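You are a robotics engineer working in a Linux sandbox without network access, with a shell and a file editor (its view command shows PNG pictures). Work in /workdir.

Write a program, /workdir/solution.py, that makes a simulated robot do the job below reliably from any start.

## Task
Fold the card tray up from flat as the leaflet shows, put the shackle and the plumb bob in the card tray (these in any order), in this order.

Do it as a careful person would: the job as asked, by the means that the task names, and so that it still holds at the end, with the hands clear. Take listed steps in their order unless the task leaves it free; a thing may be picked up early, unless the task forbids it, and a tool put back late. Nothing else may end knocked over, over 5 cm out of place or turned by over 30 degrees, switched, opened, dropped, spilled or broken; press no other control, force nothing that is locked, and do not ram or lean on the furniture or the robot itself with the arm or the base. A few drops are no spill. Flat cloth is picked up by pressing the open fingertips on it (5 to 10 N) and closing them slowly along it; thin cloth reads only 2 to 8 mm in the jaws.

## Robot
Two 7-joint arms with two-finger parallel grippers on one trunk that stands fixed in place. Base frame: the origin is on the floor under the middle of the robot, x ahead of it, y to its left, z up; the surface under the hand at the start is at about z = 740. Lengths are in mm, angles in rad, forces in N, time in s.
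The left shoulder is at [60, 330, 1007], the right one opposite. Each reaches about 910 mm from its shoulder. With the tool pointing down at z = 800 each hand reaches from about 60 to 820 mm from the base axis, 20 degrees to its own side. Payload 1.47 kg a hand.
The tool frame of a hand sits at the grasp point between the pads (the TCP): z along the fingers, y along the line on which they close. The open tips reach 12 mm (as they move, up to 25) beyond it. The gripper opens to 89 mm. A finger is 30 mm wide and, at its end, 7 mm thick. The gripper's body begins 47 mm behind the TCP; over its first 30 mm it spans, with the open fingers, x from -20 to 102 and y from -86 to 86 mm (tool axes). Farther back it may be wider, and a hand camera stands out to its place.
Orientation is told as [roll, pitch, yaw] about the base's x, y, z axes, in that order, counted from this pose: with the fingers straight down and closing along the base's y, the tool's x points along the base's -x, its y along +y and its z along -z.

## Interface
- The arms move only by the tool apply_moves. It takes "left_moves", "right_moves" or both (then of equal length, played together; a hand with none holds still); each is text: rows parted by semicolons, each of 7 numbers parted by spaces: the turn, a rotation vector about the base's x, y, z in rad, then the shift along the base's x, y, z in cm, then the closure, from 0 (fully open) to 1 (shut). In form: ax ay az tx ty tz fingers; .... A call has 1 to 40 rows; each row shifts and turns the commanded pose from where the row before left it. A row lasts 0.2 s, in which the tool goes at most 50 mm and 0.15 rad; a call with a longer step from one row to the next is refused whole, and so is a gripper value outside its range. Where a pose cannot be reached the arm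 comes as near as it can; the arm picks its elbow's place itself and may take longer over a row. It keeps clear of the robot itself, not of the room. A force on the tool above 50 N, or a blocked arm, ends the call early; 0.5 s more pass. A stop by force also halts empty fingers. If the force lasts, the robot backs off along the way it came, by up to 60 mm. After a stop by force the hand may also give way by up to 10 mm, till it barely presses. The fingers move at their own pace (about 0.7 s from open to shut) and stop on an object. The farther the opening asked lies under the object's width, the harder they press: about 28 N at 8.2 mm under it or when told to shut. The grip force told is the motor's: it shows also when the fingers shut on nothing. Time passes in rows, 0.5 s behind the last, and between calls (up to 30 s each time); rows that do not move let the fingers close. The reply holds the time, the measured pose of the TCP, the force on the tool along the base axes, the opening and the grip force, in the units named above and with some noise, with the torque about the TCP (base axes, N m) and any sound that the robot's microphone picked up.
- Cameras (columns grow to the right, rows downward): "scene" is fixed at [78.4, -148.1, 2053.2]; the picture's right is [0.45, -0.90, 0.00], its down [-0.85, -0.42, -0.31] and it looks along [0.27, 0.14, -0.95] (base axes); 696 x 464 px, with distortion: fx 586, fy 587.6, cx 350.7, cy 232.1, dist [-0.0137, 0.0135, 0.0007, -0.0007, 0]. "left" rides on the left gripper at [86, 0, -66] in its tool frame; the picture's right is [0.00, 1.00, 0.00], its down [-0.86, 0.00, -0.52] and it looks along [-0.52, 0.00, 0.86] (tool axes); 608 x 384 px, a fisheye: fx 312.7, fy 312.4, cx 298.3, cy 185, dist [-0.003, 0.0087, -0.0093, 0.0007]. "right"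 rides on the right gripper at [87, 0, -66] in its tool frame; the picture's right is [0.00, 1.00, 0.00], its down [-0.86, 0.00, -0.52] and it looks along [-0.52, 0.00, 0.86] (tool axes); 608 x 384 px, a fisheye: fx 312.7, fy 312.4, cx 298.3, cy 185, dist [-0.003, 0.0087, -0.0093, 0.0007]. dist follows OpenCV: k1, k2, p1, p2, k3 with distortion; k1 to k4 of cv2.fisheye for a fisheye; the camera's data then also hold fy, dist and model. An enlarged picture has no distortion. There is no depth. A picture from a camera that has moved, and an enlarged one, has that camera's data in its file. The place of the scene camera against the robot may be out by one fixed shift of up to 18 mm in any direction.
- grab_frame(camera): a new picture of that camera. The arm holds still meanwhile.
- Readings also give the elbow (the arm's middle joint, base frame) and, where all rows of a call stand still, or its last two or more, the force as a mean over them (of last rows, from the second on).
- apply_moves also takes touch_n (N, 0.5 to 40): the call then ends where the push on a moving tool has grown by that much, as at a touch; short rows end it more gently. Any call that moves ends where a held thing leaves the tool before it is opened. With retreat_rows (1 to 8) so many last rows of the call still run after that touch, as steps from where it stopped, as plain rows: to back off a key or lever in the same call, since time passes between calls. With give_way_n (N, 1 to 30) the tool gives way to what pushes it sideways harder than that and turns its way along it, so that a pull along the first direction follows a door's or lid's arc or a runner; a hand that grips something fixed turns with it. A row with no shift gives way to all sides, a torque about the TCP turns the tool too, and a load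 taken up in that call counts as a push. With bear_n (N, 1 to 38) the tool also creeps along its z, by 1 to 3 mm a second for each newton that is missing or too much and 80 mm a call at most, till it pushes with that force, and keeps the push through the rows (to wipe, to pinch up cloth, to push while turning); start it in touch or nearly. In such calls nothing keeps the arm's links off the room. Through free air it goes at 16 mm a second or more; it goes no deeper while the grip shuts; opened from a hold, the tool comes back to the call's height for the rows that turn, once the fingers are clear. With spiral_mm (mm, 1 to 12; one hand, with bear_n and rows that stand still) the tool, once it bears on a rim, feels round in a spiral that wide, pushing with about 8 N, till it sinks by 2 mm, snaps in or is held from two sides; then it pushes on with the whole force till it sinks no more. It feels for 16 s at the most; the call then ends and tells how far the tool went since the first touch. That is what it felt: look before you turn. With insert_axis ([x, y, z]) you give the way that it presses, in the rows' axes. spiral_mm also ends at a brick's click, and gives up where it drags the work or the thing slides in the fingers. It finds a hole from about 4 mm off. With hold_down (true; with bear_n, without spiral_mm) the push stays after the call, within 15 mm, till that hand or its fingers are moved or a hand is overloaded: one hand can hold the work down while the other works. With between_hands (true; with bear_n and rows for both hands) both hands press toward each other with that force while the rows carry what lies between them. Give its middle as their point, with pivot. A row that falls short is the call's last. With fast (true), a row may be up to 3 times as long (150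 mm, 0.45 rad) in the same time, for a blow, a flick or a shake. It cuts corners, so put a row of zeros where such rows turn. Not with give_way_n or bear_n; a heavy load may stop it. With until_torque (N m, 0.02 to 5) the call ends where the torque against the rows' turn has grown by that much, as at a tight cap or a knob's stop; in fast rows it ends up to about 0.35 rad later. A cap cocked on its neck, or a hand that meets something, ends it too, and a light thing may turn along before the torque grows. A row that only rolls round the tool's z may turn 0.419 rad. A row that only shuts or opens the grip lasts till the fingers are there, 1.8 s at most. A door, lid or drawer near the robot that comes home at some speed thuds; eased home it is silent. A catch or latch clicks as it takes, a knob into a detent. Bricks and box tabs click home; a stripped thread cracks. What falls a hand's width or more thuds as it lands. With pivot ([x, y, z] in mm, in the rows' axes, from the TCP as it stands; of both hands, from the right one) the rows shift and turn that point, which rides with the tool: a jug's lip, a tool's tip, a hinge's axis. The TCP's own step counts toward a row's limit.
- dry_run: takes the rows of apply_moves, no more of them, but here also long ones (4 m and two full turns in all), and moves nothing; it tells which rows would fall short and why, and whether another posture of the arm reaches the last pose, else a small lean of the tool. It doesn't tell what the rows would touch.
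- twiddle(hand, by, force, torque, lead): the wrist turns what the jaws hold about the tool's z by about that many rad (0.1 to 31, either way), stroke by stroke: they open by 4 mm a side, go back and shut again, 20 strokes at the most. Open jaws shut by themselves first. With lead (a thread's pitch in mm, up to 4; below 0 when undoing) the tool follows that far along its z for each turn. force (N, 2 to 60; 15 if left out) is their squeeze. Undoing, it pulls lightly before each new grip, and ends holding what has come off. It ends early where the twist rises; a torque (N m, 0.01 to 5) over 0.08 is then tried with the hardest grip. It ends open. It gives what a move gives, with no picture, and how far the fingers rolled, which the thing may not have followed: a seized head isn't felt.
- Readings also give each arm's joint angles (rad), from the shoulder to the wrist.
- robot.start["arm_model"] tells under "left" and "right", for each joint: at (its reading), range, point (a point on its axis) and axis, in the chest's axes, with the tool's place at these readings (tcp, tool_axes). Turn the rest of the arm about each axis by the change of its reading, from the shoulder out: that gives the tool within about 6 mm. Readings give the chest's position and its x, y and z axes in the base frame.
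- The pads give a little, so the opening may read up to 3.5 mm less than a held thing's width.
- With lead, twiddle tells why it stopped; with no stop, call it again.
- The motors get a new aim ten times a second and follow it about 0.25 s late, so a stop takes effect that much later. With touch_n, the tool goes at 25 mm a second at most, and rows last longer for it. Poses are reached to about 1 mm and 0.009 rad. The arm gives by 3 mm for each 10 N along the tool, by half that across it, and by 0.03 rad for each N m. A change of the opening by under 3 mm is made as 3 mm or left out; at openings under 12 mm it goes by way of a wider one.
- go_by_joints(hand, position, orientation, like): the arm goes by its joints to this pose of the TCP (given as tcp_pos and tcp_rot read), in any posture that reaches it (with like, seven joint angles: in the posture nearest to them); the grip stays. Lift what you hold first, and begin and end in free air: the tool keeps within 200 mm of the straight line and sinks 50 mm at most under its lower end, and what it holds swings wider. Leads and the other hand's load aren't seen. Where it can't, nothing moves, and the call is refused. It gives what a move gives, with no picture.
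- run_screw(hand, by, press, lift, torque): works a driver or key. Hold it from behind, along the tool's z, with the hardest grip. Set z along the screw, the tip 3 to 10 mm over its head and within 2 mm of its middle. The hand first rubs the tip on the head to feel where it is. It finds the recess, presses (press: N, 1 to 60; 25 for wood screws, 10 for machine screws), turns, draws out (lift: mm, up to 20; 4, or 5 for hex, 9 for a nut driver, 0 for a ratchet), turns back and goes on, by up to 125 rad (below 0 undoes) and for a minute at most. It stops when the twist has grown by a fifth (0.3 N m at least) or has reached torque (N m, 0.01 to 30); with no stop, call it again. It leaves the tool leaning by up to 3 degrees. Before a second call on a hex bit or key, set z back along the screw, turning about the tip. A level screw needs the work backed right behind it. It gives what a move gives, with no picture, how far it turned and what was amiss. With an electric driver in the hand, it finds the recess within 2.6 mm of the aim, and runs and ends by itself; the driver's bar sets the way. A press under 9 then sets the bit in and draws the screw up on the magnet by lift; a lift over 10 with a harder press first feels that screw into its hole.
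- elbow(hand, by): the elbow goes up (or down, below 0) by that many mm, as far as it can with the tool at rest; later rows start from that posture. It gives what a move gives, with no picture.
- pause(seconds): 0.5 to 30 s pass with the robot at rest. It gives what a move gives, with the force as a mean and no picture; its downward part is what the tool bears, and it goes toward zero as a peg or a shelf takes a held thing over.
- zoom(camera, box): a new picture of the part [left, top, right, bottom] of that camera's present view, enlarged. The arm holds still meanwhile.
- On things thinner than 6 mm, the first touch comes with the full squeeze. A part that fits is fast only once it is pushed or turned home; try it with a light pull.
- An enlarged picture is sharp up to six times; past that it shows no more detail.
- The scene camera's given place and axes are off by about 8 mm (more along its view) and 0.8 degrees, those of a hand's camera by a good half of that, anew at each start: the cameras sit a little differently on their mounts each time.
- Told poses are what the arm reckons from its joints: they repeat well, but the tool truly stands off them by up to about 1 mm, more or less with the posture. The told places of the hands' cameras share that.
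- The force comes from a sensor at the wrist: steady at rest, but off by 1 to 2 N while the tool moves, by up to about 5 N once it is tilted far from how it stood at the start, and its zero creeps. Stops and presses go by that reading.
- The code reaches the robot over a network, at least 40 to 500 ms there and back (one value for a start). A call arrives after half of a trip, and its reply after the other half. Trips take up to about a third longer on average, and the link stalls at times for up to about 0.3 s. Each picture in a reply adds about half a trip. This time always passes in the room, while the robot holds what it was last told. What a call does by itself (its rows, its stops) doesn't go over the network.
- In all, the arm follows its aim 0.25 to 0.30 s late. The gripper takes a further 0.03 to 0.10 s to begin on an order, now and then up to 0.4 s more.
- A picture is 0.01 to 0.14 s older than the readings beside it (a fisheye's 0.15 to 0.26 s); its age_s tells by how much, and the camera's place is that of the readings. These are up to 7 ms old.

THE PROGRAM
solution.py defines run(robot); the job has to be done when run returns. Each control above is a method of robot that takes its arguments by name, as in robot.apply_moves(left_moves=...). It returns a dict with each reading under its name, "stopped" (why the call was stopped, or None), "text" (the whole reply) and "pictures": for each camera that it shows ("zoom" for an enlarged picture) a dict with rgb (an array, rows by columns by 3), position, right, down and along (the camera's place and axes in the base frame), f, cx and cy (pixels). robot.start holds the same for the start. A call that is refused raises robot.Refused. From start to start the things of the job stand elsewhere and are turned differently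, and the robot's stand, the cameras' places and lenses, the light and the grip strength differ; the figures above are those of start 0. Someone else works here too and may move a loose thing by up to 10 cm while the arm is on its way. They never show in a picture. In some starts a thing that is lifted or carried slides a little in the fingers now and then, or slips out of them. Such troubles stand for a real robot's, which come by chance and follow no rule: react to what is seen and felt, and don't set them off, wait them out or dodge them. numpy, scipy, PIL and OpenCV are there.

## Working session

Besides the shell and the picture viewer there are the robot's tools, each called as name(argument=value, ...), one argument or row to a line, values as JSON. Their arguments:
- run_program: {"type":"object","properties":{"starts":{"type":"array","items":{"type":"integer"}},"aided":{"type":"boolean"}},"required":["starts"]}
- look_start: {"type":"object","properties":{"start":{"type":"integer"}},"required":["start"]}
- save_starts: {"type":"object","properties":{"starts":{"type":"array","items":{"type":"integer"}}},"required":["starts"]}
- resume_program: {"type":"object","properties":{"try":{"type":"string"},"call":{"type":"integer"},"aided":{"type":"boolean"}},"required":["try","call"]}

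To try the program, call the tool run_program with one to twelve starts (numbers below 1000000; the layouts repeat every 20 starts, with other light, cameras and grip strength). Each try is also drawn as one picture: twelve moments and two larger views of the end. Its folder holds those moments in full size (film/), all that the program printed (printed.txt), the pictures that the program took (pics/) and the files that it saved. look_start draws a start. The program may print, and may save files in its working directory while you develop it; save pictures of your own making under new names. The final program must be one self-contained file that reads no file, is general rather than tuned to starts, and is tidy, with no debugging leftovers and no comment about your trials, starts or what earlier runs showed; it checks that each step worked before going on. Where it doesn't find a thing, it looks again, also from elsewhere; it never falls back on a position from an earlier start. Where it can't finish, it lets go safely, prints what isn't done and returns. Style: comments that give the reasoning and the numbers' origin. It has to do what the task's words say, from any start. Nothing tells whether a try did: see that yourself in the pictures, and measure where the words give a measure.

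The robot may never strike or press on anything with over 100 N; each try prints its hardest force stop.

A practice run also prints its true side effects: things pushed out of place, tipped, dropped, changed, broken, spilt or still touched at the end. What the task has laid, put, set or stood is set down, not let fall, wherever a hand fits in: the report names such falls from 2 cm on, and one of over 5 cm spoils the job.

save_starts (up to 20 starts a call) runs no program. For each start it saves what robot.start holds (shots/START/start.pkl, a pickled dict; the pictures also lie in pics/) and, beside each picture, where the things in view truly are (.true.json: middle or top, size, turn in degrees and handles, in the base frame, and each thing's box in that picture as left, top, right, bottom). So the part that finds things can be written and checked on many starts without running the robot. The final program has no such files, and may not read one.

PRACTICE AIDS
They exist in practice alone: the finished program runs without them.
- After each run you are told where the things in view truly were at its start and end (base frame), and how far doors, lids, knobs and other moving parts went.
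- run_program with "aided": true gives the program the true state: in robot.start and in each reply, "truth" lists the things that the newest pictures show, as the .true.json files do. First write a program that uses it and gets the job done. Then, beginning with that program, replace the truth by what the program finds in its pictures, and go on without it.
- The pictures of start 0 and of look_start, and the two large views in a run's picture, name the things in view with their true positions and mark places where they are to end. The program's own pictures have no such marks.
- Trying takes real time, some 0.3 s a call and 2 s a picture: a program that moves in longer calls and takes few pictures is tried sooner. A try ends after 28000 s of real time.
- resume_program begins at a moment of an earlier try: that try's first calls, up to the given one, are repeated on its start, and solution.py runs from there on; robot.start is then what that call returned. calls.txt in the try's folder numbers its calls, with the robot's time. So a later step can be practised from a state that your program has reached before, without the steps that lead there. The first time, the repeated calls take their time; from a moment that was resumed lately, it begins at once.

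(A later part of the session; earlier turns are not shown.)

```bash
cd /workdir; cat src/a_core.py
```

```text
"""Fold the card tray up from flat, then put the shackle and the plumb bob into it.

Lengths are in mm, angles in degrees. A hand's pose is the vector
[x, y, z, yaw, lean_x, lean_y, gap]: the TCP, the turn about the fingers' axis, how far the
gripper's body leans toward +x and +y, and the opening.
"""
import collections
import contextlib
import functools
import itertools
import re

import cv2
import numpy as np
from scipy.spatial.transform import Rotation

HANDS = ('left', 'right')
TABLE_Z = 740.                    # from the robot's description, like the next three
CAMERA = np.array([87., 0., -66.])    # the hand's camera in the tool's frame
OPEN = 88.8                       # the widest opening
TIP = 7.0                         # thickness of a fingertip
PIN_FORCE = 25.                   # its friction holds the 10 N that the card is creased with
FINGERS_DOWN = np.diag([-1., 1., -1.])
LEFT_SHOULDER, RIGHT_SHOULDER = np.array([60., 330.]), np.array([60., -330.])
REACH = 725.                      # from a shoulder to a wrist over the table, seen from above
ELBOW_Y = 315.                    # a wall may stand right beside a shoulder, so the elbows stay inside

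# The hands' usual yaws; each wrist can turn about 150 degrees to either side of them.
LEFT_YAW = 270.                   # left hand, closing across the tray, camera out to the left
WALL_YAW = -90.                   # right hand, closing across the tray
END_YAW = -180.                   # right hand, closing along the tray, camera on the far side

# The blank, measured in top views of it. Tray frame: x across (away from the robot), y along
# (to the left), z up from the table. The hinges lie in the middle of the card's thickness.
CARD = 3.1
WALL_HINGE, WALL = 56.5, 48.0     # long walls
EAR_HINGE = 85.0
END_HINGE, OUTER, RIDGE, INNER = 89.0, 47.2, 7.0, 47.3    # the three panels of an end flap
BLANK_END = END_HINGE + OUTER + RIDGE + INNER
HIGH = 150.                       # TCP height that clears a standing end flap (105 mm)
LOW = 100.                        # and one that clears the walls (52 mm)
BOARD_HALF, BOARD_THICK = np.array([60., 110.]), 9.0


class Failed(Exception):
    """A step did not come out as planned."""


class OutOfReach(Failed):
    """An arm came only as near to a pose as it could."""


def cos(angle):
    return np.cos(np.radians(angle))


def sin(angle):
    return np.sin(np.radians(angle))


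def wrap(angle, period=360.):
    return (angle + period / 2) % period - period / 2


def spin(points, angle):
    """Points (..., 2) turned about the origin; the angle broadcasts over the leading axes."""
    points = np.asarray(points, float)
    x, y = points[..., 0], points[..., 1]
    return np.stack([x * cos(angle) - y * sin(angle), x * sin(angle) + y * cos(angle)], -1)


def tool_axes(yaw, lean_x=0., lean_y=0.):
    lean = Rotation.from_rotvec(np.radians([-lean_y, lean_x, 0.]))
    return (lean * Rotation.from_rotvec([0., 0., np.radians(yaw)])).as_matrix() @ FINGERS_DOWN


def finger_reach(gap):
    """How far the tips stand beyond the TCP: they swing on links of 55 mm."""
    return np.sqrt(55. ** 2 - (gap / 2 - 9.) ** 2) - 29.5


def changed(pose, up=0., gap=None):
    """The same pose, higher or with another opening."""
    return np.r_[pose[:2], pose[2] + up, pose[3:6], pose[6] if gap is None else gap]


class Frame:
    """A frame that lies on the table."""

    def __init__(self, x, y, yaw, z):
        self.xy, self.yaw, self.z = np.array([x, y], float), float(yaw), float(z)

    def to_base(self, points):
        points = np.asarray(points, float)
        return np.concatenate([self.xy + spin(points, self.yaw), self.z + points[..., 2:]], -1)

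    def pose(self, point, yaw, lean=(0, 0), gap=0., side=None, back=0.):
        """The pose that has the middle between the fingertips at the point. With side, the point
        is the pad's lower edge of the finger that lies that way, or `back` mm behind that pad."""
        lean = spin(lean, self.yaw)
        axes = tool_axes(yaw + self.yaw, *lean)
        offset = 0.
        if side is not None:
            offset = np.sign(axes[:2, 1] @ spin(side, self.yaw)) * (gap / 2 + back)
        tcp = self.to_base(point) - axes @ [0., offset, finger_reach(gap)]
        return np.r_[tcp, yaw + self.yaw, lean, gap]


class Linkage:
    """An arm's joints, as robot.start describes them."""

    def __init__(self, start, hand):
        model, chest = start['arm_model'][hand], np.array(start['chest axes'])
        self.readings = np.array(model['at'])
        self.points = np.array(model['point'] + [model['tcp']]) @ chest + start['chest position']
        self.directions = np.array(model['axis'] + model['tool_axes']) @ chest

    def place(self, joints):
        """The points on the seven axes and the TCP; the directions of these axes and the tool's."""
        points, directions = self.points.copy(), self.directions.copy()
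        for i, change in enumerate(joints - self.readings):
            turn = Rotation.from_rotvec(directions[i] * change)
            points[i:] = points[i] + turn.apply(points[i:] - points[i])
            directions[i:] = turn.apply(directions[i:])
        return points, directions

    def posture(self, pose, joints):
        """Joint angles near the given ones that reach the pose with the elbow inside the shoulders."""
        for _ in range(60):
            points, directions = self.place(joints)
            axes, elbow = directions[:7], points[3]
            turn = Rotation.from_matrix(tool_axes(*pose[3:6]) @ directions[7:]).as_rotvec()
            inward = np.clip(elbow[1], -ELBOW_Y, ELBOW_Y) - elbow[1]
            error = np.r_[(pose[:3] - points[7]) / 300, turn, inward / 300]
            rates = np.c_[np.cross(axes, points[7] - points[:7]) / 300, axes,
                          np.cross(axes, elbow - points[:7])[:, 1] * (np.arange(7) < 3) * (inward != 0) / 300]
            change = np.linalg.solve(rates @ rates.T + 1e-3 * np.eye(7), rates @ error)
            joints = joints + change * min(1, 0.2 / max(np.abs(change).max(), 1e-9))
        return joints


class Arms:
    """Moves the hands through poses and keeps track of where they are told to be."""

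    def __init__(self, robot):
        self.robot = robot
        self.reading = robot.start
        self.linkages = {hand: Linkage(robot.start, hand) for hand in HANDS}
        self.aim = {hand: np.r_[np.zeros(6), OPEN] for hand in HANDS}
        self.clicks = 0
        self.carrying = False
        self.leaning = None       # the hand that pins the card
        self.pin_force = 0.
        self.take_measured(HANDS)

    def gap(self, hand):
        return self.reading[hand + '_finger_gap']

    def force(self, hand):
        return np.array(self.reading.get(hand + '_mean force', self.reading[hand + '_force']))

    def take_measured(self, hands):
        for hand in hands:
            axes = Rotation.from_euler('xyz', self.reading[hand + '_tcp_rot']).as_matrix()
            up = axes[:, 2]
            lean = up[:2] * np.degrees(np.arctan2(np.hypot(*up[:2]), up[2])) / max(np.hypot(*up[:2]), 1e-9)
            twist = (tool_axes(0., *lean) @ FINGERS_DOWN).T @ axes
            yaw, before = np.degrees(np.arctan2(twist[1, 0], twist[0, 0])), self.aim[hand]
            self.aim[hand] = np.r_[self.reading[hand + '_tcp_pos'], before[3] + wrap(yaw - before[3]), lean, before[6]]

    def fly(self, hand, pose):
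        """Goes by the joints to a pose high over the table. Rows let the elbow drift outward on long
        ways, and an arm may begin with its wrist wound to the other end; this sets the elbow up and
        inward, and the wrist where its range fits the job."""
        now = self.aim[hand]
        if now[2] < TABLE_Z + HIGH - 5 or now[6] != pose[6]:
            with contextlib.suppress(OutOfReach):
                self.move(**{hand: changed(now, max(0, TABLE_Z + HIGH - now[2]), pose[6])}, rest=1)
        shoulder, sign = (LEFT_SHOULDER, -1) if hand == 'left' else (RIGHT_SHOULDER, 1)
        bearing = np.arctan2(*(pose[:2] - shoulder)[::-1])
        plain = np.array([sign * bearing, 0., 0., 2., 0., 1.2, sign * (bearing - np.radians(pose[3])) - np.pi])
        orientation = Rotation.from_matrix(tool_axes(*pose[3:6]) @ FINGERS_DOWN).as_euler('xyz')
        try:
            stopped = self.robot.go_by_joints(hand=hand, position=pose[:3].tolist(), orientation=orientation.tolist(),
                                              like=self.linkages[hand].posture(pose, plain).tolist())['stopped']
        except self.robot.Refused:
            return self.travel(**{hand: pose})
        self.reading = self.robot.pause(seconds=0.5)      # a picture is up to 0.26 s older than its readings
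        self.aim[hand] = pose
        self.take_measured([hand])
        if stopped:
            raise Failed(stopped)

    def _rows(self, paths, step, rest):
        """Cuts the paths into rows. Gives each hand's poses and the leg that each row is part of."""
        now = {hand: self.aim[hand] for hand in paths}
        poses, legs = {hand: [] for hand in paths}, []
        for leg in range(max(len(path) for path in paths.values())):
            goal = {hand: path[min(leg, len(path) - 1)] for hand, path in paths.items()}
            # A row may turn 0.15 rad; 7.5 degrees stay below that.
            count = max(max(np.linalg.norm(goal[h][:3] - now[h][:3]) / step,
                            np.linalg.norm(goal[h][3:6] - now[h][3:6]) / 7.5) for h in paths)
            count = max(1, int(np.ceil(count)))
            for hand in paths:
                poses[hand] += [changed(now[hand] + (goal[hand] - now[hand]) * (i + 1) / count, gap=goal[hand][6])
                                for i in range(count)]
            legs += [leg] * count
            now = goal
        return {hand: poses[hand] + [now[hand]] * rest for hand in paths}, legs + legs[-1:] * rest

    def _text(self, hand, poses):
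        rows = []
        for a, b in zip([self.aim[hand]] + poses, poses):
            turn = Rotation.from_matrix(tool_axes(*b[3:6]) @ tool_axes(*a[3:6]).T).as_rotvec()
            row = np.r_[turn, (b[:3] - a[:3]) / 10, np.clip(1 - b[6] / OPEN, 0, 1)]
            rows.append(' '.join('%.5f' % value for value in row))
        return ';'.join(rows)

    def move(self, left=None, right=None, step=40., rest=0, **options):
        """Takes the hands through their poses together, by `step` mm a row at most, and then
        keeps still for `rest` rows. Gives True where touch_n ended the move."""
        paths = {hand: np.atleast_2d(path) for hand, path in zip(HANDS, (left, right)) if path is not None}
        if self.leaning in paths:
            self.leaning = None
        poses, legs = self._rows(paths, step, rest)
        for first in range(0, len(legs), 40):
            part = {hand: poses[hand][first:first + 40] for hand in paths}
            reply = self.robot.apply_moves(**{h + '_moves': self._text(h, part[h]) for h in paths}, **options)
            self.reading = reply
            self.clicks += sum(line.count('click') for line in reply['text'].split('\n') if 'heard' in line)
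            for hand in paths:
                self.aim[hand] = part[hand][-1]
            stopped, short = reply['stopped'], re.search(r'.*out of reach.*', reply['text'])
            if stopped or short or 'bear_n' in options:
                self.take_measured(HANDS if stopped else paths)
            if short:
                raise OutOfReach(short.group(0))
            if not stopped:
                continue
            touched = 'as much as was asked' in stopped
            # Card that slides off an open finger counts as a lost load, which is no harm.
            if not touched and ('held thing' not in stopped or self.carrying):
                self.carrying &= 'held thing' not in stopped
                raise Failed(stopped)
            if self.leaning:      # a stop sets both hands' aims to where they are
                self.lean_on(self.leaning, self.pin_force)
            if touched:
                return True
            leg = legs[min(first + int(re.search(r'row (\d+)', stopped).group(1)), len(legs)) - 1]
            return self.move(**{hand: path[min(leg, len(path) - 1):] for hand, path in paths.items()},
                             step=step, rest=rest, **options)
        return False

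    def travel(self, left=None, right=None):
        """A move that ends in free air, where the measured pose is the one to go on from."""
        self.move(left, right, rest=2)
        self.take_measured([hand for hand, path in zip(HANDS, (left, right)) if path is not None])

    def press(self, hands, force, rest=2):
        """The hands sink straight down till each bears with that force."""
        self.move(**{hand: self.aim[hand] for hand in hands}, rest=rest, bear_n=force, insert_axis=[0, 0, -1])

    def lean_on(self, hand, force):
        """A hand that touches the card bears down on it and stays so. Its aim is left under the
        surface and the arm's own give (0.3 mm for each N) makes the force, which is steadier than
        a controlled push. The arm also bends sideways; that push is taken off the card."""
        self.leaning = None
        for _ in range(5):
            lack = np.array([0, 0, force]) - self.force(hand)
            if np.abs(lack).max() < 3.5:
                break
            self.move(**{hand: self.aim[hand] - np.r_[lack * (0.4, 0.4, 0.33), 0, 0, 0, 0]}, step=3, rest=3)
        self.leaning, self.pin_force = hand, force

    def rise(self, hands, z):
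        """Straight up, gently at first, till the TCPs are at height z or as high as they reach."""
        if self.leaning in hands:     # first the arm unbends, or the finger would drag the card
            hand = self.leaning
            self.move(**{hand: np.r_[self.reading[hand + '_tcp_pos'], self.aim[hand][3:]]}, step=4)
        with contextlib.suppress(OutOfReach):
            self.travel(**{hand: [changed(self.aim[hand], up) for up in (8, 16, max(16, z - self.aim[hand][2]))]
                           for hand in hands})

    def feel_table(self, hand, pose, depth=12.):
        """Lowers a hand from its pose till it touches; gives how far it sank."""
        if not self.move(**{hand: changed(pose, -depth)}, step=3, touch_n=3):
            raise Failed('the finger did not meet the table')
        return pose[2] - self.aim[hand][2]
```

```bash
cd /workdir; cat src/b_see.py
```

```text
# ---------------------------------------------------------------------------------------------
# Seeing
#
# Pictures of the right hand's camera are redrawn as plans of the table. A model of the thing
# looked for is drawn into the same plan, and moved and folded till the two agree.

FAR, NEAR = 1, -1
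RIGHT, LEFT = -1, 1
# The tray's shape is a vector: x, y, yaw, and then the angles of its creases at these indices.
WALLS = {FAR: 3, NEAR: 4}
EARS = {(FAR, RIGHT): 5, (NEAR, RIGHT): 6, (FAR, LEFT): 7, (NEAR, LEFT): 8}
FLAPS = {RIGHT: [9, 10, 11], LEFT: [12, 13, 14]}      # outer wall, ridge, inner wall
TURNED_ROUND = [0, 1, 2, 4, 3, 8, 7, 6, 5, 12, 13, 14, 9, 10, 11]
# Angles of a wall and its two ears; pressing the wall onto the floor bends the ears outward.
WALL_STAGES = [(wall, 0, 0) for wall in range(0, 101, 5)] + [(wall, -43, -43) for wall in range(60, 131, 5)]
# Shapes that an end flap goes through on its way from flat to latched.
FLAP_STAGES = np.array([(0, 0, 0), (0, 8, 25), (47, 14, 27), (51, 38, 27), (70, 62, 60), (89, 91, 88)], float)


def tray_faces(shape):
    """The card's faces as (corners, outward normal, colour) in the tray's frame. The colour's
    channels are those of Eyes.card_in: card at all, card that faces up, dark cut edge or slot."""
    faces = []

    def panel(origin, along, across, outline, cuts):
        normal = np.cross(along, across)
        outline = np.array(outline, float)
        middle = origin + outline @ [along, across]
        for way in (normal, -normal):
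            faces.append((middle + way * CARD / 2, way, (1, np.clip(way[2] * 2 - 0.3, 0, 1), 0)))
        for i in cuts:
            run = outline[i] - outline[i - 1]
            way = (run[1] * along - run[0] * across) / np.linalg.norm(run)
            corners = middle[[i - 1, i, i, i - 1]] + np.outer([1, 1, -1, -1], normal * CARD / 2)
            faces.append((corners, way, (1, np.clip(way[2] * 2 - 1, 0, 0.5), 1)))

    def strip(length, half, half_at_end):    # it laps over its hinges, which closes the bends
        return [(-1.5, -half), (length, -half_at_end), (length, half_at_end), (-1.5, half)]

    x, y, z = np.eye(3)
    panel(z * CARD / 2 - y * END_HINGE, y, x, strip(2 * END_HINGE, WALL_HINGE, WALL_HINGE), [])
    for side, end in EARS:
        slot = [(side * across, end * along, CARD + 0.1) for across, along in ((18, 80), (42, 80), (42, 84), (18, 84))]
        faces.append((np.array(slot), z, (0, 0, 1)))
    for side, index in WALLS.items():
        hinge = x * side * WALL_HINGE + z * CARD / 2
        up, inward = x * side * cos(shape[index]) + z * sin(shape[index]), z * cos(shape[index]) - x * side * sin(shape[index])
        panel(hinge, up, y, strip(WALL, EAR_HINGE, EAR_HINGE), [2])
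        for end in (RIGHT, LEFT):
            angle = shape[EARS[side, end]]
            panel(hinge + y * end * EAR_HINGE, y * end * cos(angle) + inward * sin(angle), up,
                  [(-1.5, 4), (53, 4), (53, 30.5), (28, 44.5), (-1.5, 46)], [1, 2, 3, 4])
    for end, indices in FLAPS.items():
        hinge = y * end * END_HINGE + z * CARD / 2
        panels = ((OUTER, 1.5, 58, 58, [1, 3]), (RIDGE, 1.5, 54, 54, []), (INNER, 0, 54, 51, [1, 2, 3]))
        for angle, (length, lap, half, half_at_end, cuts) in zip(np.cumsum(shape[indices]), panels):
            along = y * end * cos(angle) + z * sin(angle)
            panel(hinge, along, x, strip(length + lap, half, half_at_end), cuts)
            hinge = hinge + along * length
    return faces


def board_faces(_):
    corners = [(x * BOARD_HALF[0], y * BOARD_HALF[1], BOARD_THICK) for x, y in ((1, 1), (1, -1), (-1, -1), (-1, 1))]
    return [(np.array(corners), None, (1, 1, 0))]


def rod(start, end, radius, end_radius=None, colour=(1, 0, 0), sides=12):
    """A level round bar or cone. The colour's channels are steel and brass."""
    start, end = np.array(start, float), np.array(end, float)
    across = np.cross(end - start, (0, 0, 1))
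    angles = np.arange(sides) * 360 / sides
    ring = np.outer(cos(angles), across / np.linalg.norm(across)) + np.outer(sin(angles), (0, 0, 1))
    return np.vstack([start + ring * radius, end + ring * (radius if end_radius is None else end_radius)]), None, colour


def shackle_faces(_):
    """Measured in close views. x runs from the pin to the bow; the pin's head points to -y."""
    bow = [(-28.5, -17)] + [(10.5 + 17 * cos(a), 17 * sin(a)) for a in range(-90, 91, 30)] + [(-28.5, 17)]
    bow = [(x, y, 8.3 - x / 10) for x, y in bow]
    pin = [rod((-28.5, a, 11), (-28.5, b, 11), radius)
           for a, b, radius in ((-22, 24, 5.5), (-22.5, -11.5, 11), (11.5, 22.5, 11), (-35, -24, 7))]
    return [rod(a, b, 5.5) for a, b in zip(bow, bow[1:])] + pin


def bob_faces(_):
    """Measured in close views. x runs from the point to the knob; the body is a hexagon."""
    return [rod((-49.5, 0, 12), (-19.5, 0, 12), 0.5, 12), rod((-19.5, 0, 12), (19.5, 0, 12), 13, sides=6),
            rod((20, 0, 12), (26, 0, 12), 4.5, colour=(0, 1, 0)), rod((26, 0, 12), (32, 0, 12), 8, colour=(0, 1, 0))]


class Model:
    """A thing to look for: its faces for a given shape, and the height of what it lies on."""

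    def __init__(self, faces, z):
        self.faces, self.z = functools.lru_cache(32)(lambda angles: faces(np.r_[0, 0, 0, angles])), z

    def placed(self, shape):
        """All corners and normals in the base frame, with each face's span of corners and colour."""
        corners, normals, colours = zip(*self.faces(tuple(shape[3:])))
        ends = np.cumsum([len(face) for face in corners])
        normals = np.array([np.zeros(3) if normal is None else normal for normal in normals])
        return (Frame(*shape[:3], self.z).to_base(np.vstack(corners)), Frame(0, 0, shape[2], 0).to_base(normals),
                np.c_[np.r_[0, ends[:-1]], ends], np.array(colours, float))


def camera_of(picture, mount):
    """The camera's place and axes, corrected by how it sits on its mount (mm and degrees)."""
    axes = np.array([picture['right'], picture['down'], picture['along']])
    return picture['position'] + mount[:3] @ axes, Rotation.from_rotvec(np.radians(mount[3:])).as_matrix() @ axes


class Plan:
    """Channels of a fisheye picture on a level grid; rows run along x and columns along y."""

    def __init__(self, picture, channels, mount, centre, half, z, step):
        self.picture, self.z, self.step = picture, z, step
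        self.corner = np.asarray(centre, float) - half
        self.position, self.axes = camera_of(picture, mount)
        self.grid = self.corner + step * np.moveaxis(np.indices(np.int32(2 * np.ones(2) * half / step)), 0, -1)
        ray = (np.dstack([self.grid, np.full(self.grid.shape[:2], z)]) - self.position) @ self.axes.T
        out = np.hypot(ray[..., 0], ray[..., 1]) + 1e-9
        angle = np.arctan2(out, ray[..., 2])
        bent = angle * np.polyval([*picture['dist'][3::-1], 1], angle ** 2) / out
        column = np.float32(picture['cx'] + picture['f'] * bent * ray[..., 0])
        row = np.float32(picture['cy'] + picture['fy'] * bent * ray[..., 1])
        self.seen = cv2.remap(cv2.GaussianBlur(channels, (0, 0), step / 3), column, row, cv2.INTER_LINEAR)
        # The open fingers hide two bands that slant outward from row 235 on; the palm begins at row 370.
        aside = np.abs(column - picture['cx'])
        finger = (row > 218) & (aside > 82) & (aside < 175 + 0.9 * (row - 235))
        inside = (row > 2) & (row < 352) & (column > 2) & (column < channels.shape[1] - 3) & (angle < 1.05)
        self.valid = np.float32(inside & ~finger)

    def hide(self, frame, half):
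        self.valid *= (np.abs(spin(self.grid - frame.xy, -frame.yaw)) > half).any(-1)

    def draw(self, placed, mount=None):
        """What the plan would show of a model; with a mount, if the camera sat that way."""
        corners, normals, spans, colours = placed
        position, axes = (self.position, self.axes) if mount is None else camera_of(self.picture, mount)
        rays = (corners - position) @ axes.T @ self.axes
        spots = self.position[:2] + rays[:, :2] * (self.z - self.position[2]) / rays[:, 2:]
        pixels = np.int32(np.round((spots - self.corner)[:, ::-1] / self.step * 16))
        middles = np.add.reduceat(corners, spans[:, 0]) / np.diff(spans)
        facing = ((position - middles) * normals).sum(1) >= 0
        canvas = np.zeros(self.seen.shape, np.uint8)
        for i in np.argsort(middles[:, 2] - 1e-3 * np.linalg.norm(position - middles, axis=1)):
            if facing[i]:
                hull = cv2.convexHull(pixels[spans[i, 0]:spans[i, 1]])
                cv2.fillConvexPoly(canvas, hull, (colours[i] * 255).tolist(), cv2.LINE_AA, 4)
        return np.float32(canvas) / 255

    def misfit(self, placed, blur, mount=None):
        difference = (self.draw(placed, mount) - self.seen) * self.valid[..., None]
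        every = max(1, int(blur / self.step))
        return cv2.GaussianBlur(difference, (0, 0), blur / self.step)[::every, ::every].ravel() * every * self.step

    def search(self, model, shape, yaws, loyalty=0.):
        """Slides the model over the plan at each yaw. Gives the best shape. One that faces the
        other way than the given shape has to be better by the part `loyalty`."""
        middle = self.grid[len(self.grid) // 2, self.grid.shape[1] // 2]
        evidence = (self.seen[..., :2] - 0.5) * self.valid[..., None]
        best = (-np.inf, shape)
        for yaw in yaws:
            drawn = self.draw(model.placed(np.r_[middle, yaw, shape[3:]]))[..., :2]
            rim = cv2.dilate(drawn.max(-1), np.ones((9, 9))) - drawn.max(-1)    # wide areas of the colour don't match
            score = sum(cv2.filter2D(evidence[..., i], -1, drawn[..., i] - rim, borderType=cv2.BORDER_CONSTANT)
                        for i in range(2))
            score -= loyalty * np.abs(score) * (abs(wrap(yaw - shape[2])) > 90)
            at = np.unravel_index(score.argmax(), score.shape)
            if score[at] > best[0]:
                best = (score[at], np.r_[self.grid[at], yaw, shape[3:]])
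        return best[1]

    def match(self, model, shape, channel=0, slack=1):
        """The part of the model that shows as it should, less the part of its rim that does too.
        The rim begins `slack` cells out. Up to a third of the model may be out of view."""
        drawn = self.draw(model.placed(shape))[..., channel]
        inner, outer = (cv2.dilate(drawn, np.ones((2 * cells + 1,) * 2)) for cells in (slack, slack + 4))
        rim = (outer - inner) * self.valid
        shown = self.seen[..., channel] * self.valid
        return ((shown * drawn).sum() / max((drawn * self.valid).sum(), drawn.sum() * 2 / 3, 1)
                - (shown * rim).sum() / max(rim.sum(), 1))


def least_squares(misfit, start, steps, blurs, spread=np.inf):
    """Gauss-Newton over the entries whose step is not 0, from blurred plans to sharp ones.
    `spread` is how far each entry is expected to be from its start."""
    free = np.flatnonzero(steps)
    scale, values = np.asarray(steps, float)[free], np.array(start, float)
    prior = 20 * (scale / np.broadcast_to(spread, values.shape)[free]) ** 2    # a misfit of 20 mm² is one sigma
    for blur in blurs:
        here = misfit(values, blur)
        rates = np.array([misfit(values + step, blur) - misfit(values - step, blur)
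                          for step in np.diag(steps)[free]]) / 2
        curvature = np.float64(rates @ rates.T) + np.diag(prior)
        change = np.linalg.solve(curvature + 1e-3 * np.diag(np.diag(curvature)) + 0.05 * np.eye(len(free)),
                                 rates @ here + prior * (values - start)[free] / scale)
        values[free] -= np.clip(change, -8, 8) * scale
    return values


def fit(plans, model, shape, creases=(), blurs=(5, 5, 3, 3, 1.5, 1.5), turn=0.4):
    """Refines a thing's place and the angles of the given creases."""
    def misfit(values, blur):
        placed = model.placed(values)
        return np.concatenate([plan.misfit(placed, blur) for plan in plans])

    steps, spread = np.zeros(len(shape)), np.full(len(shape), 10.)
    steps[:3], spread[:3], steps[list(creases)] = (1, 1, turn), np.inf, 2
    return least_squares(misfit, shape, steps, blurs, spread)


def ramp(values, low, high):
    return np.clip((values - low) / (high - low), 0, 1)


class Eyes:
    """Finds the things of the job in pictures."""

    def __init__(self):
        self.tray_model = Model(tray_faces, TABLE_Z)
        self.mount = np.zeros(6)
        self.card = None          # the card's colour measures under this light
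        self.contrast = 0.07      # how much yellower than the table's wood it is
        self.board = None

    @staticmethod
    def colours(picture):
        """Three log ratios that don't depend on brightness, and the log of the brightness.
        Yellowness: the weight 0.85 cancels sheen and shade, and card lies 0.05 to 0.08 above the wood.
        Green: card that faces up lies 0.08 above the wood.
        Blue: grey lies 0.45 above card, and brass 0.8 below it."""
        red, green, blue = np.moveaxis(np.log(cv2.GaussianBlur(np.float32(picture['rgb']), (0, 0), 0.7) + 4), -1, 0)
        return np.dstack([green - red - 0.85 * (blue - green), green - red, blue - red, green])

    def card_in(self, picture):
        yellow, green, blue, _ = np.moveaxis(self.colours(picture) - self.card, -1, 0)
        light = np.log(np.float32(picture['rgb']).mean(-1) + 4)
        dark = cv2.morphologyEx(light, cv2.MORPH_BLACKHAT, cv2.getStructuringElement(cv2.MORPH_ELLIPSE, (9, 9)))
        channels = np.dstack([ramp(yellow / self.contrast, -0.75, -0.2), ramp(green, -0.065, -0.02), ramp(dark, 0.05, 0.4)])
        return np.float32(channels * ramp(blue, 0.25, 0.15)[..., None])

    def metal_in(self, picture):
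        _, _, blue, light = np.moveaxis(self.colours(picture) - self.card, -1, 0)
        steel = ramp(blue, 0.06, 0.22) * ramp(light, -1.3, -1.0)      # the fingers are grey too, but nearly black
        return np.float32(np.dstack([steel, ramp(blue, -0.3, -0.5), 0 * blue]))

    def brown_and_white_in(self, picture):
        _, _, blue, light = np.moveaxis(self.colours(picture) - self.card, -1, 0)
        return np.float32(np.dstack([ramp(blue, 0.25, 0.12), ramp(blue, 0.12, 0.25)]) * ramp(light, -1.4, -1)[..., None])

    def mosaic(self, pictures, channels_in):
        """One coarse plan of the whole table from several pictures; the nearest view counts most."""
        plans = [Plan(picture, channels_in(picture), self.mount, (500, 20), (400, 480), TABLE_Z, 3) for picture in pictures]
        weights = [plan.valid / (np.linalg.norm(plan.grid - plan.position[:2], axis=-1) + 200) ** 4 for plan in plans]
        whole = plans[0]
        whole.seen = np.float32(sum(plan.seen * weight[..., None] for plan, weight in zip(plans, weights))
                                / (sum(weights)[..., None] + 1e-30))
        whole.valid = np.float32(sum(weights) > 0)
        return whole

    def find_blank(self, pictures):
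        """Finds the flat blank, or None, and learns the card's colour from it."""
        colours = self.mosaic(pictures, self.colours)
        middle = (np.abs(colours.grid - (500, 0)) < (110, 330)).all(-1) & (colours.valid > 0)
        self.card = np.percentile(colours.seen[middle], 25, axis=0) + (0.075, 0.085, 0.09, 0.4)    # most of that is wood
        card = self.mosaic(pictures, self.card_in)
        blank = fit([card], self.tray_model, card.search(self.tray_model, np.zeros(15), range(-90, 90, 5)), blurs=(6, 4, 4))
        if card.match(self.tray_model, blank) < 0.45:
            return None
        inside = card.draw(self.tray_model.placed(blank))[..., 0]
        around = cv2.dilate(inside, np.ones((31, 31))) - inside
        self.card, wood = (np.median(colours.seen[part * card.valid > 0.9], axis=0) for part in (inside, around))
        self.contrast = np.clip(self.card[0] - wood[0], 0.045, 0.075)
        return blank

    def find_board(self, pictures, blank):
        """Finds the board that the things lie on, or None."""
        card, model = self.mosaic(pictures, self.card_in), Model(board_faces, TABLE_Z)
        card.valid *= 1 - cv2.dilate(card.draw(self.tray_model.placed(blank))[..., 0], np.ones((3, 3)))
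        board = fit([card], model, card.search(model, np.zeros(3), range(-90, 90, 6)), blurs=(6, 4, 4), turn=1)
        self.board = Frame(*board, TABLE_Z) if card.match(model, board) > 0.3 else None
        return self.board

    def find_table(self, pictures):
        """The table's near edge runs along y; it is where brown begins. The leaflet's foot is the
        line with most brown before it and white behind."""
        plan = self.mosaic(pictures, self.brown_and_white_in)
        ahead = np.abs(plan.grid[0, :, 1] - 100) < 250
        edge = plan.grid[np.cumsum((0.5 * plan.valid - plan.seen[..., 0])[:120, ahead].sum(1)).argmax(), 0, 0]
        best = (15, Frame(900, 0, 0, TABLE_Z))    # a foot shorter than 15 samples of 6 mm is none
        for yaw in range(-36, 37):
            spots = Frame(0, 100, yaw, 0).to_base(np.moveaxis(np.mgrid[400:900:2, -500:500:6, :1], 0, -1)[:, :, 0])
            row, column = np.moveaxis(np.float32((spots[..., :2] - plan.corner) / plan.step), -1, 0)
            brown, white = np.moveaxis(cv2.remap(plan.seen, column, row, cv2.INTER_LINEAR), -1, 0)
            score = (np.minimum(brown[:-8], brown[3:-5]) * np.minimum(white[5:-3], white[8:])).sum(1)
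            if score.max() > best[0]:
                best = (score.max(), Frame(*spots[score.argmax() + 4, len(spots[0]) // 2, :2], yaw, TABLE_Z))
        return Table(edge + 10, best[1], self.board)      # the edge is seen from afar, to about 10 mm

    def tray_plans(self, pictures, shape, half=(190, 250), step=1.5):
        plans = [Plan(picture, self.card_in(picture), self.mount, shape[:2], half, TABLE_Z, step) for picture in pictures]
        for plan in plans:        # the board is as yellow as card
            plan.hide(self.board, BOARD_HALF + 12)
        return plans

    def calibrate(self, pictures, blank):
        """Views of the blank from all sides agree only with the camera's true place on its mount,
        which is off by some 4 mm and 0.5 degrees."""
        def misfit(values, blur):
            placed = self.tray_model.placed(np.r_[values[:3], blank[3:]])
            return np.concatenate([plan.misfit(placed, blur, values[3:]) for plan in plans])

        plans = self.tray_plans(pictures, blank, 240)
        values = least_squares(misfit, np.r_[blank[:3], self.mount], [1, 1, 0.4, 1, 1, 1.5, 0.2, 0.2, 0.4],
                               (6, 6, 3, 3, 1.5, 1.5, 1.5), [np.inf] * 3 + [4] * 3 + [0.5] * 3)
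        self.mount = values[3:]
        return np.r_[values[:3], blank[3:]]

    def find_tray(self, pictures, shape, **creases):
        """Measures the tray where it was left, and also where a coarse search of the first picture
        puts it, in case it has been moved. Gives the better shape and how well it matches."""
        plan, = self.tray_plans(pictures[:1], shape, (300, 350), 3)
        elsewhere = plan.search(self.tray_model, shape, shape[2] + np.arange(-180, 180, 5), 0.1)
        found = self.measure_tray(pictures, shape, **creases)
        if (np.abs(elsewhere - found[0])[:3] > (8, 8, 5)).any():
            other = self.measure_tray(pictures, elsewhere, **creases)
            if other[1] > found[1] + 0.03:
                return other
        return found

    def measure_tray(self, pictures, shape, walls=(), ears=(), flap=False):
        """Measures the tray's place, and the angles of the named walls and right ears and of the
        right flap. Gives the shape and how well it matches."""
        def choose(indices, choices):
            def cost(angles):
                shape[indices] = angles
                placed = self.tray_model.placed(shape)
                return sum(np.square(plan.misfit(placed, 1.5)).sum() for plan in plans)
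            shape[indices] = min(choices, key=cost)

        plans = self.tray_plans(pictures, shape)
        shape = fit(plans, self.tray_model, shape, blurs=(8, 8, 5, 3))
        creases = [WALLS[side] for side in walls] + [EARS[side, RIGHT] for side in ears] + FLAPS[RIGHT] * flap
        for side in walls:
            choose([WALLS[side], EARS[side, RIGHT], EARS[side, LEFT]], WALL_STAGES)
        for side in ears:
            choose(EARS[side, RIGHT], range(-60, 121, 6))
        if flap:
            choose(FLAPS[RIGHT], np.vstack([np.linspace(a, b, 8) for a, b in zip(FLAP_STAGES, FLAP_STAGES[1:])]))
        shape = fit(plans, self.tray_model, shape, creases, (3, 3, 1.5, 1.5, 1.5))
        return shape, plans[0].match(self.tray_model, shape, slack=4)

    def find_thing(self, picture, kind, near, radius, z):
        """Looks for a thing that lies at height z. Gives its frame and how well it matches."""
        model, channels = Model(kind.faces, z), self.metal_in(picture)
        coarse = Plan(picture, channels, self.mount, near, radius + 50, z + 12, 1.5)
        shape = coarse.search(model, np.zeros(3), range(0, 360, 8))
        fine = Plan(picture, channels, self.mount, shape[:2], 70, z + 12, 0.6)
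        shape = fit([fine], model, shape, blurs=(3, 3, 2, 1, 1), turn=1.5)
        # A leg of the shackle looks much like the bob's body; a little brass tells them apart.
        shows_knob = not kind.brass or fine.match(model, shape, channel=1) > 0.08
        return Frame(*shape, z), fine.match(model, shape) * shows_knob
```

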